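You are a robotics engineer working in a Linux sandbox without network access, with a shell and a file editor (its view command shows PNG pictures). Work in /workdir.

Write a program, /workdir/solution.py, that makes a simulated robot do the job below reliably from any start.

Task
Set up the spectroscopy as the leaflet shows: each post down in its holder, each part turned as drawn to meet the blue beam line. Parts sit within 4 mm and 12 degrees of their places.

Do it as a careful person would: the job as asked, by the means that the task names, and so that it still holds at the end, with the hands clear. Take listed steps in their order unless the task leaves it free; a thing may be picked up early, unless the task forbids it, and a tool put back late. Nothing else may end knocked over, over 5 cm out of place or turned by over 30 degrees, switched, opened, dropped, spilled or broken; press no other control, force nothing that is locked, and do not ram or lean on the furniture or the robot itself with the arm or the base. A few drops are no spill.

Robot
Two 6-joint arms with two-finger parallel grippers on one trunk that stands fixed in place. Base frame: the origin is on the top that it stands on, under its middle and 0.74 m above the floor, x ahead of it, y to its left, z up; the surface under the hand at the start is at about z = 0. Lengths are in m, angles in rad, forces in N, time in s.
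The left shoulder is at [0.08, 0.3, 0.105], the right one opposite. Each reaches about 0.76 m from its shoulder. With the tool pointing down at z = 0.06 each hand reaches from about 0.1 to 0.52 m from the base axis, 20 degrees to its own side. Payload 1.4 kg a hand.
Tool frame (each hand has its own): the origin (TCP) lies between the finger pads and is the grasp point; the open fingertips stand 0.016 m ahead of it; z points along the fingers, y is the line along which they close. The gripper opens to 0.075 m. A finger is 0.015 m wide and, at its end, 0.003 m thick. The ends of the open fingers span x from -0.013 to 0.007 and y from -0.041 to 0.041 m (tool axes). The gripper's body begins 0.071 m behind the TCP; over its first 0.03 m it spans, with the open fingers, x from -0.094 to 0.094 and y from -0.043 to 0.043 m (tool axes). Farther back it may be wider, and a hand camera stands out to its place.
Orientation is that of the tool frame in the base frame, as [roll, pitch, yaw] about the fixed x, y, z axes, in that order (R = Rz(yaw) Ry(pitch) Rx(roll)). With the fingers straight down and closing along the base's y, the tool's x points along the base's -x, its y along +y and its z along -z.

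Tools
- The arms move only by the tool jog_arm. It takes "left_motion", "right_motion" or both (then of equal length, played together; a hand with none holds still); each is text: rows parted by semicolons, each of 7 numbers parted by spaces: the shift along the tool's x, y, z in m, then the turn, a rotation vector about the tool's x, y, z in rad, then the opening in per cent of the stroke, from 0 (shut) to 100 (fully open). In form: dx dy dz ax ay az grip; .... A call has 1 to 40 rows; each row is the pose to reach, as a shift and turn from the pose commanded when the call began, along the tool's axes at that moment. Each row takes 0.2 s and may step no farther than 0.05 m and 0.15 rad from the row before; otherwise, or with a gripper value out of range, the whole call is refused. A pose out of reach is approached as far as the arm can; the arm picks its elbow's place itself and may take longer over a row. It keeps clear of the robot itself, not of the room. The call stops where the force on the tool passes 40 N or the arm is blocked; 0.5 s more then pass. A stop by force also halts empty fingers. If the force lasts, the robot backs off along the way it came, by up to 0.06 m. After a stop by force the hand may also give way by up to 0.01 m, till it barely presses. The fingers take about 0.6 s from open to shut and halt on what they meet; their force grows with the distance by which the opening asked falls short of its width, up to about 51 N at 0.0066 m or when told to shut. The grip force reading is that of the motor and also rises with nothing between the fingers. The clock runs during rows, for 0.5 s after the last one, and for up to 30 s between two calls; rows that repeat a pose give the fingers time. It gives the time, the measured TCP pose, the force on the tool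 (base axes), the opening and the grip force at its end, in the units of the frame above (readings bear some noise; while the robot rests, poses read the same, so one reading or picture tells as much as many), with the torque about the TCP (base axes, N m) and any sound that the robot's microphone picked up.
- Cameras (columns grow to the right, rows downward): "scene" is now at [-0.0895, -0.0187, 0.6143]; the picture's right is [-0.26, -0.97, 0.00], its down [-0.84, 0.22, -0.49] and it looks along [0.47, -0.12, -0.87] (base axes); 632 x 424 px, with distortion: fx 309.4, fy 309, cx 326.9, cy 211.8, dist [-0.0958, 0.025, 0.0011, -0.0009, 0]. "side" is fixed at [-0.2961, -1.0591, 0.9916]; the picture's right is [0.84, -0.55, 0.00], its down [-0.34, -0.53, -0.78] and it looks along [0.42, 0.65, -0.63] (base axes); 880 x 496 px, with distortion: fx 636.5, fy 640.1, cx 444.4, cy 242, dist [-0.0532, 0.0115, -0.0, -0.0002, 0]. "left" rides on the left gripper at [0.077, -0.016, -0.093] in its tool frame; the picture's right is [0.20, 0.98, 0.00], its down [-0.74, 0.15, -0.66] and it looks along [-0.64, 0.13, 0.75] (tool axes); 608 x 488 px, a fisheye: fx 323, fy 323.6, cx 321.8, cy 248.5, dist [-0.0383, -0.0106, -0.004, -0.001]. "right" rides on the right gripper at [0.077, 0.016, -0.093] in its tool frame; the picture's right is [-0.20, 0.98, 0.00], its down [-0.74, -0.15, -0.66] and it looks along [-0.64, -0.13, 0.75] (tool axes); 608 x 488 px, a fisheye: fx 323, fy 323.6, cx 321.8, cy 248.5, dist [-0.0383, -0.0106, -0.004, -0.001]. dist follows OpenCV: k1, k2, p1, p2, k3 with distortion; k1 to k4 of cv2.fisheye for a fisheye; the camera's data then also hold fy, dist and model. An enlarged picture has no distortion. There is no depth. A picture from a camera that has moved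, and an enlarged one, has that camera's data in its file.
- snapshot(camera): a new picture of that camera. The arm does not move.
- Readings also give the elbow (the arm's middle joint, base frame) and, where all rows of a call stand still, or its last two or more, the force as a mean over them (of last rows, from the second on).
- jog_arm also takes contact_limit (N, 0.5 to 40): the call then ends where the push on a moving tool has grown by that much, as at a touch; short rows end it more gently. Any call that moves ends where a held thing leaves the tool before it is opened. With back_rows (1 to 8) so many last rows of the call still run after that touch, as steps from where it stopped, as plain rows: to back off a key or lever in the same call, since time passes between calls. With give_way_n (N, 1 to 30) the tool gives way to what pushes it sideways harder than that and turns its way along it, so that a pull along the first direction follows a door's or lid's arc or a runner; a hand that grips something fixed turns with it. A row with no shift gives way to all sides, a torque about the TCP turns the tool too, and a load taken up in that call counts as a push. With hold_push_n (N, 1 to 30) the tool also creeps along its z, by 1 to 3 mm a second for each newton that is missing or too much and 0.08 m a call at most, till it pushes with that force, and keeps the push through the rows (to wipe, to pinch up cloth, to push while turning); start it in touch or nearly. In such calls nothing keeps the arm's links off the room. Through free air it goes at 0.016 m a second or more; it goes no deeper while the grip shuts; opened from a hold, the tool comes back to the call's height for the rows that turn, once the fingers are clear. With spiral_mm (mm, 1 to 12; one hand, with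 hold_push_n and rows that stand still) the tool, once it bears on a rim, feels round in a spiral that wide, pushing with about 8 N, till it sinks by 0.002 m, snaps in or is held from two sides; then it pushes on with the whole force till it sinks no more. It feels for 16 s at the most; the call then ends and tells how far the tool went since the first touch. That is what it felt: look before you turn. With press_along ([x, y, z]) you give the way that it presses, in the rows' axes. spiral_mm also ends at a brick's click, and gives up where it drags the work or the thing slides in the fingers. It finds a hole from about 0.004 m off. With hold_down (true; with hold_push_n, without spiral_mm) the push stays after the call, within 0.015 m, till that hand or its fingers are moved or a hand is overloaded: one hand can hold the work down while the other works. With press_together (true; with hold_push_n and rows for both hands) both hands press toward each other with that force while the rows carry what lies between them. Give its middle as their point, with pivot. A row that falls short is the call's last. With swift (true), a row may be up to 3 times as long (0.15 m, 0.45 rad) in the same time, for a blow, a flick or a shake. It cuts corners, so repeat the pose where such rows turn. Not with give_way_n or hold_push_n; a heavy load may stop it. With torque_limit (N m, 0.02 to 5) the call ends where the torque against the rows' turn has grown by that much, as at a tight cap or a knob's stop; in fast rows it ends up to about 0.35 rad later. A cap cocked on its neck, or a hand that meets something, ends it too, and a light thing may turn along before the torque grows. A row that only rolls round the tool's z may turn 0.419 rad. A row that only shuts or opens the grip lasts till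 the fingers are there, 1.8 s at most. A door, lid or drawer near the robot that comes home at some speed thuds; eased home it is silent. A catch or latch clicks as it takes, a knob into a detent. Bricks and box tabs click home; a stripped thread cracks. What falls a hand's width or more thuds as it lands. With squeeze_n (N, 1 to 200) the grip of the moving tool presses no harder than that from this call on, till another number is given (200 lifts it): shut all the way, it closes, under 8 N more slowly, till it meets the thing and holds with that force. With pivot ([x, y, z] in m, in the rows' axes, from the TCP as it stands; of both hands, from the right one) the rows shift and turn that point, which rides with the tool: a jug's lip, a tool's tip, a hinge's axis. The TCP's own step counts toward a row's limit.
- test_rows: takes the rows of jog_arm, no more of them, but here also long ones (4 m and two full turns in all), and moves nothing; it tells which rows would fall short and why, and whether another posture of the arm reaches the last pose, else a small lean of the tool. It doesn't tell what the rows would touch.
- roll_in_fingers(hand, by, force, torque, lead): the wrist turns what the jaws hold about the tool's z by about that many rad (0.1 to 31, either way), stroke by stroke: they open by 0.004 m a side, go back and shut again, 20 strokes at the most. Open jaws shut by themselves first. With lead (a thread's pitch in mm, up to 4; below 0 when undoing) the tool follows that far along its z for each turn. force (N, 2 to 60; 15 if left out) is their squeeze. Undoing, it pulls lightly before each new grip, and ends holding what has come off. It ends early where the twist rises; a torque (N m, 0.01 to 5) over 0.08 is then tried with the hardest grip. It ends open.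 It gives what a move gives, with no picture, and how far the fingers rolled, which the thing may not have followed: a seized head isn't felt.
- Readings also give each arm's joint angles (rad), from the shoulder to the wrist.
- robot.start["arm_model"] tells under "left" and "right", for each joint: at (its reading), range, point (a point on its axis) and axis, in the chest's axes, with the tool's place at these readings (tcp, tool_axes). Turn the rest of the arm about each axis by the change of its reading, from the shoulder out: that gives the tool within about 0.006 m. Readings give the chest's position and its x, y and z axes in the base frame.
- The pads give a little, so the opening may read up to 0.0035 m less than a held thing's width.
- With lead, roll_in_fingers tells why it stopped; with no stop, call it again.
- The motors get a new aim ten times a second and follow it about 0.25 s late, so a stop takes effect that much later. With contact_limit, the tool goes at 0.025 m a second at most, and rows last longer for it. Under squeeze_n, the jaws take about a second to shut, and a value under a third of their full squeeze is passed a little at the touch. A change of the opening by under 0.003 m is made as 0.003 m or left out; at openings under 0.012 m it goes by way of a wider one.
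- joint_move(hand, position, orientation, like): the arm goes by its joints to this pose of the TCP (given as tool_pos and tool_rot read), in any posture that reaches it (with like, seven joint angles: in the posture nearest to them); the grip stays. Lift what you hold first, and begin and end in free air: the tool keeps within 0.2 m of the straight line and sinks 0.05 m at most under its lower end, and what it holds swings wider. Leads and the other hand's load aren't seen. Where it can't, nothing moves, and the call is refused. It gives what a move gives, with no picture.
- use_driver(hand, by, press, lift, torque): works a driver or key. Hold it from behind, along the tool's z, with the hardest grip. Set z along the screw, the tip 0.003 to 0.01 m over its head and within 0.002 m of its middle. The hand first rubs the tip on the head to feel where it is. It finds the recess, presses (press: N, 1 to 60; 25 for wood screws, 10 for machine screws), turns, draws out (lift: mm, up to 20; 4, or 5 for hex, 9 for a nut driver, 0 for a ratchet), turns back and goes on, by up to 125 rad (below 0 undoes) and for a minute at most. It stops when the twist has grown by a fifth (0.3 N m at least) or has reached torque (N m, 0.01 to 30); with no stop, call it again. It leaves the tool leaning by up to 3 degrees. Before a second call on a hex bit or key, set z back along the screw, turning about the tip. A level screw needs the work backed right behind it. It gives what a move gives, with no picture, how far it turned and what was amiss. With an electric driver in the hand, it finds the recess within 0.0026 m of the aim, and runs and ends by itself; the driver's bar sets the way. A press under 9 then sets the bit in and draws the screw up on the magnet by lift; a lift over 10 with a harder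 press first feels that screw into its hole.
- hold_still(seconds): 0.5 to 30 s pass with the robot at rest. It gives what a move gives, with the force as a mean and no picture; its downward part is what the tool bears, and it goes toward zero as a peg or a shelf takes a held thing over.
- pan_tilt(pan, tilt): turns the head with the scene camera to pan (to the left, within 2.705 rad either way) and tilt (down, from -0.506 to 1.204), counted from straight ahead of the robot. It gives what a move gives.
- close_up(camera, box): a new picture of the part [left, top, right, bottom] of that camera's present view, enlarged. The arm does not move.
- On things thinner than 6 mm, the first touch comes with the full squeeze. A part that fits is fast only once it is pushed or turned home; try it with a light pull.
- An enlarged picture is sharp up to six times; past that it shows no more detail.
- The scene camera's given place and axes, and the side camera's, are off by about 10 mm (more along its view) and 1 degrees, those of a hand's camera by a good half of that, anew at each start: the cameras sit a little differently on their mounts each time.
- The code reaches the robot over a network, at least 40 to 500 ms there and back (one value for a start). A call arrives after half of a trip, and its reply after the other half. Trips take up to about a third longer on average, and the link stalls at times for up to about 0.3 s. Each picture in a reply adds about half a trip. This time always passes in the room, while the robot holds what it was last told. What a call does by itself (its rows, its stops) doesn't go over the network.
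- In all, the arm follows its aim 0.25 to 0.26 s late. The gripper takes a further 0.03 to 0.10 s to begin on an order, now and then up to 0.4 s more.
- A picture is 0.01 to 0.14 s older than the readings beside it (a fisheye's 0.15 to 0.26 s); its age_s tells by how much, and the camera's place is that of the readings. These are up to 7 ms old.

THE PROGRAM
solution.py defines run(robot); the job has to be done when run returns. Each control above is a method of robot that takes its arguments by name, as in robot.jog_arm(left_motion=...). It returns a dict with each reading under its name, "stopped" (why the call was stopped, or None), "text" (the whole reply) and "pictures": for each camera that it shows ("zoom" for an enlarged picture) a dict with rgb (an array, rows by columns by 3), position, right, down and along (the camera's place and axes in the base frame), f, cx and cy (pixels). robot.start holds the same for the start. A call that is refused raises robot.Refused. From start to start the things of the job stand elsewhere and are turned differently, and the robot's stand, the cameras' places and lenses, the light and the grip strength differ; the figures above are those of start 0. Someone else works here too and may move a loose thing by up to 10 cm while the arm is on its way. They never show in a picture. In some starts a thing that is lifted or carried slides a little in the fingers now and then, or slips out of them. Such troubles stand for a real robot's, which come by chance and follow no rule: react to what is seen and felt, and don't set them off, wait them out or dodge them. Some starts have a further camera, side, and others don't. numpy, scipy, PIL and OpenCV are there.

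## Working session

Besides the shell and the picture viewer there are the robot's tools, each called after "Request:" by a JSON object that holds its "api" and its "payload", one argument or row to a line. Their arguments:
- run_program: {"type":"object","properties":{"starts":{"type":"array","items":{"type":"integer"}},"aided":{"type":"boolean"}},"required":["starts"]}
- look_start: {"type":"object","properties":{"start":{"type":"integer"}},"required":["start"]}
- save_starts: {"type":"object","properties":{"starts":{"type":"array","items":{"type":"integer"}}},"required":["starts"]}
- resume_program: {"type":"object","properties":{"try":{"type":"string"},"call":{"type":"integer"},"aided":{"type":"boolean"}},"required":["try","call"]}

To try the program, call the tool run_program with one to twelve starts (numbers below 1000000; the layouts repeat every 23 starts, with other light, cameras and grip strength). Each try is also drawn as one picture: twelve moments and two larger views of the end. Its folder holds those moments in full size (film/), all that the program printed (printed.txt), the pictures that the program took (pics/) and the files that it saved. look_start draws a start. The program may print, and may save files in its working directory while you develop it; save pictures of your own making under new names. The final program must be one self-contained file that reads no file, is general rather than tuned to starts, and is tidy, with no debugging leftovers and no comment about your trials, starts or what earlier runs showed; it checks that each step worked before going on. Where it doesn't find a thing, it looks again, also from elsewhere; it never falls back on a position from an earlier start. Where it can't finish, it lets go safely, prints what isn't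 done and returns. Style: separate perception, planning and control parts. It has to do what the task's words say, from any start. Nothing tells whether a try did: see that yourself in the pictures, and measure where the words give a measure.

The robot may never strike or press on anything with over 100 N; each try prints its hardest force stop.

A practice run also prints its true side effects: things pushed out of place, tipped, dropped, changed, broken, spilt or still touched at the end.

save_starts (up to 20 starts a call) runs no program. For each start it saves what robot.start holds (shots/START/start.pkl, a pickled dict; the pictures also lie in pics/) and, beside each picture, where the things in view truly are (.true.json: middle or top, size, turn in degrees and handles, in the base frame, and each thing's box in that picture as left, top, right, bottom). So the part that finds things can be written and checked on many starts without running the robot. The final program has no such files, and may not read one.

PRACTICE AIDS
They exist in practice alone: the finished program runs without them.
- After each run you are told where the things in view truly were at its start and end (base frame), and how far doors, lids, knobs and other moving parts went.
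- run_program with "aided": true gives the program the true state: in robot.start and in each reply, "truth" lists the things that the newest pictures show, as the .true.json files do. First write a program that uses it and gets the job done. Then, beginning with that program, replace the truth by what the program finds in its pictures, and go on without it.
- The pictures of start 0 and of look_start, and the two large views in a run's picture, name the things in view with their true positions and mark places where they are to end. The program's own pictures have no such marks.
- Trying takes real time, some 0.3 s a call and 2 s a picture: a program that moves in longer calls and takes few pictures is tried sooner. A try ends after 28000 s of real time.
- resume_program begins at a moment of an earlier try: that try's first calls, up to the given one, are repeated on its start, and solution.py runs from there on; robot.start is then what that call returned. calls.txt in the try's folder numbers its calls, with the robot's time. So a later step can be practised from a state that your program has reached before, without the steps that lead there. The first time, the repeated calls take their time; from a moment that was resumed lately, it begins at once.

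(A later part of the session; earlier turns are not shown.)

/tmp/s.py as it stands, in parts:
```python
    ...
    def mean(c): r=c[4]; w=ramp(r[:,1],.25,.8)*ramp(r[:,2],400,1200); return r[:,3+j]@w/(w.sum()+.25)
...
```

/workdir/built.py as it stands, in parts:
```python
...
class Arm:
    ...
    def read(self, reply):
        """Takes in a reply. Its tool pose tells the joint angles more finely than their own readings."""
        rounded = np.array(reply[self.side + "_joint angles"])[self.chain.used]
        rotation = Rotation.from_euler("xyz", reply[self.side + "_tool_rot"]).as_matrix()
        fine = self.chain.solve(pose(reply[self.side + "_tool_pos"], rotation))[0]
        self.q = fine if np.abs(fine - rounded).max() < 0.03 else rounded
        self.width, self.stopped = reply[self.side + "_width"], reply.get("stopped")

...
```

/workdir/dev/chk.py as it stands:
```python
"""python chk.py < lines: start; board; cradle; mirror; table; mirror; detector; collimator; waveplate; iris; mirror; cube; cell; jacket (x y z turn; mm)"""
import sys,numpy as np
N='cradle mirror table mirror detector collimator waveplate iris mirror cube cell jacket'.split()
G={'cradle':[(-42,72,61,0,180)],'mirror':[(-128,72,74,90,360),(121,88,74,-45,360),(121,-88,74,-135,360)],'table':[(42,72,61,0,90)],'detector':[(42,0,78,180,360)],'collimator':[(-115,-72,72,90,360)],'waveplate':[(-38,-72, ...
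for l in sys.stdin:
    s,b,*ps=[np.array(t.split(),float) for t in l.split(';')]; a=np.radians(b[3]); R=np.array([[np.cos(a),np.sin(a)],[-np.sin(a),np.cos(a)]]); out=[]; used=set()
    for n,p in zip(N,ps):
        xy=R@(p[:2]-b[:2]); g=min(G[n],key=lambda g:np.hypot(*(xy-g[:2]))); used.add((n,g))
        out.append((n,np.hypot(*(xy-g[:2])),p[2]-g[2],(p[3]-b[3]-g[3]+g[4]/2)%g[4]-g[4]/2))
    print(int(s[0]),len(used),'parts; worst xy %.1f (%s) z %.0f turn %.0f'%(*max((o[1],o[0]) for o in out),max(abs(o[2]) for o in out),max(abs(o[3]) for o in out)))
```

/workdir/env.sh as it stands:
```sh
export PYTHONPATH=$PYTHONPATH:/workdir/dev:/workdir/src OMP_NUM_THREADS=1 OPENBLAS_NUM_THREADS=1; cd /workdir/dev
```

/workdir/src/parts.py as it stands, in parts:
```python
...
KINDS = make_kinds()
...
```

```bash
cd /workdir; . ./env.sh; python - <<'E'
from parts import *
for n,k in KINDS.items(): print(n,(k.shape.middle*1e3).round(1))
E
cat truth.py | head -40; cat > /tmp/ends.txt <<'E'
186;249 17 28 -13;225 97 61 166;136 118 74 77;306 78 61 77;392 79 74 -59;291 10 78 167;117 -26 72 77;196 -44 74 -102;270 -61 76 77;350 -100 74 -148;306 78 101 167;225 98 102 -14;225 97 103 165
187;258 -31 28 -6;223 45 61 175;133 55 74 84;307 37 61 84;373 -135 74 -141;300 -33 78 174;132 -90 72 84;212 -98 74 -96;288 -106 76 -96;391 48 74 -51;307 37 101 -6;223 47 102 175;224 47 103 -5
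188;333 228 28 -95;409 263 61 -96;413 95 74 -140;401 179 61 175;417 354 74 -5;331 186 78 85;273 353 72 -6;265 272 74 -5;257 197 76 175;229 112 74 130;400 179 101 -95;408 262 102 85;408 263 103 -96
189;282 63 28 -171;334 -2 61 -171;144 134 74 53;251 -15 61 -82;425 12 74 -82;240 54 78 10;388 153 72 -81;308 140 74 -80;233 128 76 97;172 -48 74 144;251 -15 101 -172;335 -2 103 -171;334 -2 104 -171
190;330 -140 28 -90;402 -98 61 -90;422 -265 74 -134;402 -182 61 0;238 -265 74 135;333 -182 78 90;258 -21 72 0;258 -102 74 180;258 -178 76 -180;402 -7 74 0;402 -182 101 -90;403 -98 102 90;403 -98 103 90
191;330 260 28 -90;402 302 61 -90;422 135 74 -134;402 218 61 -90;402 393 74 0;332 218 78 90;258 379 72 -1;258 298 74 0;258 222 76 -179;238 135 74 134;402 218 101 -90;403 302 102 -90;403 302 103 -90
192;266 57 28 178;305 -17 61 -2;145 153 74 42;221 -13 61 -93;396 -20 74 -92;224 56 78 -2;388 124 72 -92;307 127 74 87;231 130 76 88;138 -30 74 133;221 -14 101 177;306 -17 103 -2;305 -17 104 178
193;294 -148 28 -81;358 -95 61 98;344 -5 74 9;371 -178 61 9;404 -257 74 -126;303 -189 78 100;204 -42 72 9;216 -122 74 9;229 -197 76 -171;222 -286 74 144;372 -178 101 -81;359 -96 103 -82;359 -95 104 -82
183;257 19 28 1;214 91 61 2;380 112 74 -45;298 91 61 1;383 -72 74 -134;299 22 78 -180;138 -54 72 90;219 -53 74 -89;295 -53 76 -89;123 90 74 91;298 92 101 -179;214 90 102 2;214 90 103 2
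194;249 89 28 -169;304 26 61 -169;144 -26 74 146;222 10 61 101;394 44 74 -78;208 78 78 12;352 183 72 -79;272 167 74 -79;198 152 76 -78;109 155 74 55;222 10 101 -169;305 27 102 11;304 27 103 11
195;296 -33 28 -3;258 41 61 -3;426 52 74 -48;342 37 61 176;167 46 74 87;338 -33 78 176;173 -98 72 88;254 -103 74 -94;330 -107 76 87;416 -132 74 -138;342 36 101 -4;258 41 102 -3;258 41 103 -3
196;330 -40 28 -90;402 2 61 90;402 93 74 0;402 -82 61 90;422 -165 74 -135;333 -82 78 90;258 79 72 1;258 -2 74 1;258 -78 76 -179;238 -165 74 136;402 -82 101 90;403 2 102 90;403 2 103 -90
197;310 -243 28 -92;383 -203 61 87;215 -366 74 134;381 -287 61 88;399 -370 74 -136;311 -285 78 88;241 -122 72 -1;239 -203 74 179;237 -279 76 -1;386 -112 74 -2;381 -287 101 88;384 -204 103 -93;384 -203 103 87
198;243 77 28 -91;315 118 61 89;317 209 74 -1;314 34 61 0;149 -46 74 133;245 35 78 89;172 197 72 -1;171 116 74 179;170 40 76 179;333 -49 74 -136;314 34 101 -90;317 118 102 89;316 118 103 89
199;307 77 28 -91;380 118 61 89;381 209 74 -1;379 34 61 -90;213 -46 74 134;309 35 78 89;237 197 72 -1;236 116 74 179;235 40 76 179;397 -49 74 -136;379 34 101 90;378 118 103 89;379 118 104 -91
200;265 141 28 177;303 66 61 -4;145 239 74 42;220 71 61 176;136 55 74 132;223 140 78 -3;388 206 72 -92;307 210 74 88;231 214 76 87;395 61 74 -93;220 71 101 176;304 67 102 177;304 67 103 -4
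E
python - <<'E'
import numpy as np,collections
exec(open('chk.py').read().split('for l in')[0])
D=collections.defaultdict(list)
for l in open('/tmp/ends.txt'):
    s,b,*ps=[np.array(t.split(),float) for t in l.split(';')]; a=np.radians(b[3]); R=np.array([[np.cos(a),np.sin(a)],[-np.sin(a),np.cos(a)]])
    for n,p in zip(N,ps):
        xy=R@(p[:2]-b[:2]); g=min(G[n],key=lambda g:np.hypot(*(xy-g[:2]))); t=np.radians(p[3]-b[3]); Q=np.array([[np.cos(t),np.sin(t)],[-np.sin(t),np.cos(t)]])
        D[n].append([*(Q@(xy-g[:2])),p[2]-g[2],(p[3]-b[3]-g[3]+g[4]/2)%g[4]-g[4]/2])
for n,d in D.items():
    d=np.array(d); print(n,'mean offset in own frame',d[:,:2].mean(0).round(1),'max about mean %.1f'%np.hypot(*(d[:,:2]-d[:,:2].mean(0)).T).max(),'max raw %.1f'%np.hypot(*d[:,:2].T).max(),'z',abs(d[:,2]).max(),'turn',abs(d[:,3]).max())
E
```

```text
mirror [ 0.  -3.  48.5]
cradle [ 0.   0.  35.4]
cube table [ 0.  0. 35.]
detector [ 0.   2.7 52.5]
iris [ 0.  -0.  50.5]
waveplate [ 0.   0.  47.9]
collimator [ 0.  -4.1 46. ]
cube [ 0.   0.  10.1]
cell [ 0.   0.  12.7]
jacket [ 0.   0.  15.8]
import json,glob
def truth(s):
    out=[]
    for c in ['scene','side','left','right']:
        try: t=json.load(open(f'/workdir/shots/{s}/pics/000_{c}.true.json'))['things']
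        except: continue
        for o in t:
            if not any(o['name']==p['name'] and o['centre']==p['centre'] for p in out): out.append(o)
    return out
cradle mean offset in own frame [0.2 0.1] max about mean 1.0 max raw 0.9 z 0.0 turn 1.0
mirror mean offset in own frame [0.  5.5] max about mean 1.8 max raw 6.7 z 0.0 turn 1.0
table mean offset in own frame [-0.1 -0. ] max about mean 0.9 max raw 0.9 z 0.0 turn 1.0
detector mean offset in own frame [-0.1 -2.5] max about mean 0.9 max raw 3.2 z 0.0 turn 1.0
collimator mean offset in own frame [0.1 4.1] max about mean 1.5 max raw 5.4 z 0.0 turn 1.0
waveplate mean offset in own frame [-0.2 -0.2] max about mean 1.2 max raw 1.4 z 0.0 turn 1.0
iris mean offset in own frame [ 0.  -0.1] max about mean 1.3 max raw 1.4 z 0.0 turn 2.0
cube mean offset in own frame [ 0.1 -0.1] max about mean 1.3 max raw 1.4 z 0.0 turn 1.0
cell mean offset in own frame [0.2 0. ] max about mean 2.1 max raw 2.1 z 1.0 turn 1.0
jacket mean offset in own frame [0.2 0.2] max about mean 1.9 max raw 2.0 z 1.0 turn 2.0
```

View /workdir/runs/045_start200/film.png

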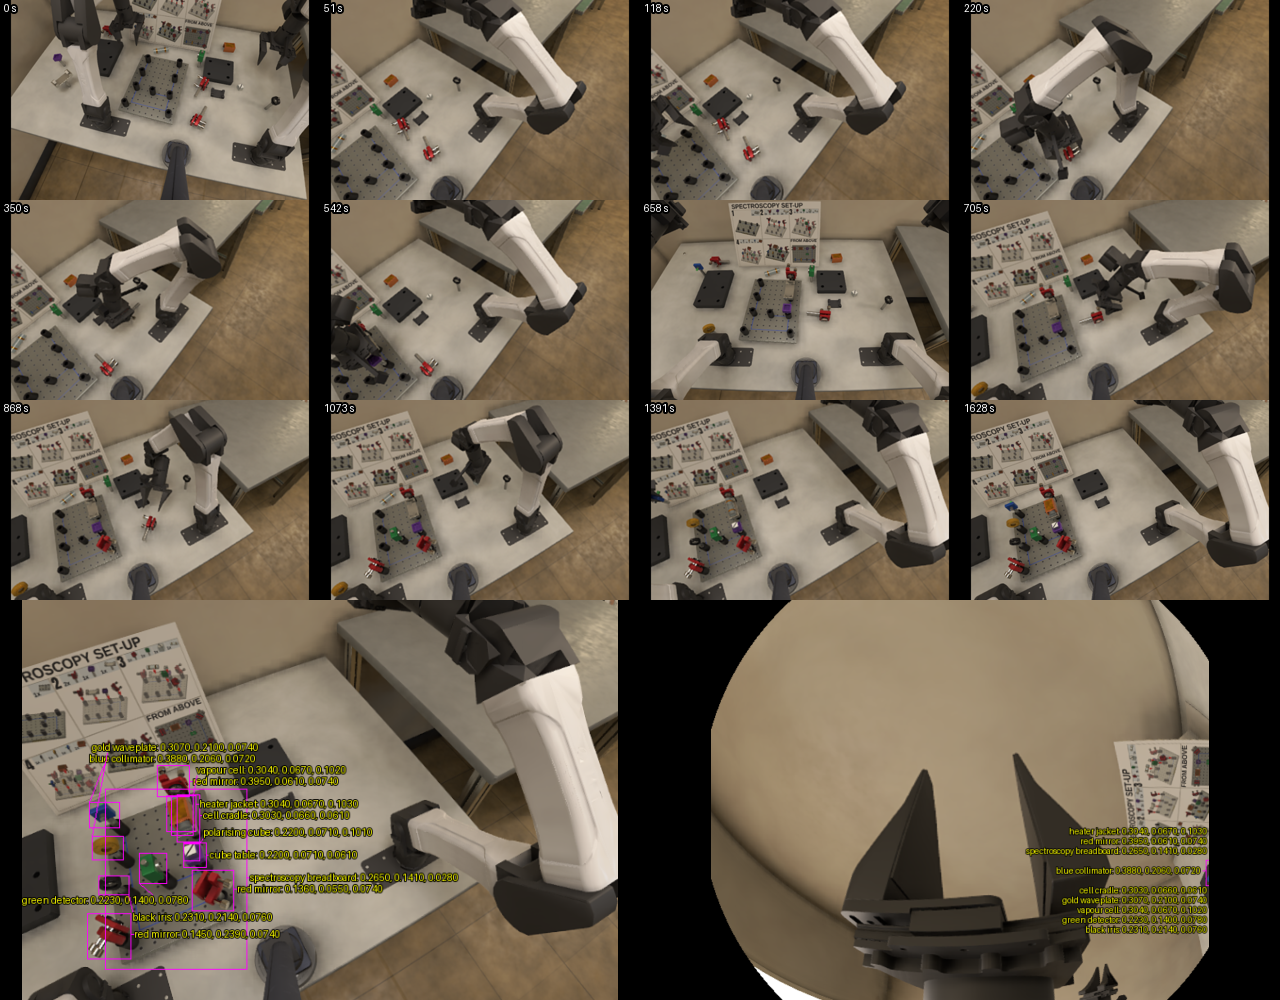

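```bash
cd /workdir; cmp solution.py runs/044_start186/solution.py && cmp solution.py runs/045_start200/solution.py && echo "same file as tried"; grep -n -E "^\s*#|  # " solution.py | grep -v "=====" | cut -c1-150; grep -n -E "^(import|from) " solution.py; grep -c -E "open\(|pickle|truth|trace|imread|np\.load|sleep" solution.py
```

```text
same file as tried
17:# What can go wrong
61:# Geometry: poses are 4 x 4 matrices, lengths in m, angles in rad
149:# Kinematics of one arm
219:# Shapes: unions of convex pieces, with points on their edges and faces
400:# The kit: shapes in mm, with the origin under the middle, z up and the front toward +y
547:# The turns of the cube about its middle that put its line on each diagonal of each face.
550:# Ways for it to sit wrongly in its seat or on the seat's rim, with its line on top or out of sight.
553:# The breadboard, with x to the right and y to the top of the leaflet's view from above.
557:# The leaflet's steps in order, four to a picture. Each has a kind of part; either its holder, or its height on
558:# the parts that bear it; and the turn in degrees that takes the kind's front (+y) to where it is drawn.
600:# The robot's body: the hand in its tool frame, and balls that cover an arm
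605:# Sections of a finger in mm: z, the x of its slanted edge, its inner and its outer y.
676:# What stands fixed: the head's pole, and each arm's foot with its plate.
686:# Perception, part 1: pictures and their cameras
690:# A lens blurs the light itself, so edges lie truest in that, not in the picture's values.
861:# Perception, part 2: fitting a shape to a picture
864:# By so many pixels a whole outline may seem too large or too small, which makes its distance unsure.
1009:# Perception, part 3: searching a picture for a shape
1111:# Perception, part 4: what stands on the table, and where
1483:# Perception, part 5: calibrating the cameras and the arms on the board's dots
1486:# Corners of a finger's outline as its camera sees it, in mm, y counted from the pad.
1597:# Control: one arm
1600:# Friction makes each joint trail its command by about TRAIL. A tremor that dies away cancels that.
1825:# Planning, part 1: free space and paths
1831:# So high may the furniture beyond the table's ends be.
1984:# Planning, part 2: grasps, and the transfers that take a part to its place
1991:# How much wider than a part the fingers open, and where on their pads they take it, each with its cost.
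2304:# Planning, part 3: what the leaflet asks for
2347:# Control: moving about, and looking
2660:# Control: picking up and putting down
2669:# For each seat: how deep it is, the height under which a part is surely in, and the shifts to try from its rim.
2670:# Their x runs along the camera's line of sight, or along the cradle.
2920:# The job
7:from functools import cached_property, lru_cache
9:import cv2
10:import numpy as np
11:from scipy.optimize import least_squares
12:from scipy.spatial import ConvexHull, cKDTree
13:from scipy.spatial.transform import Rotation
0
```

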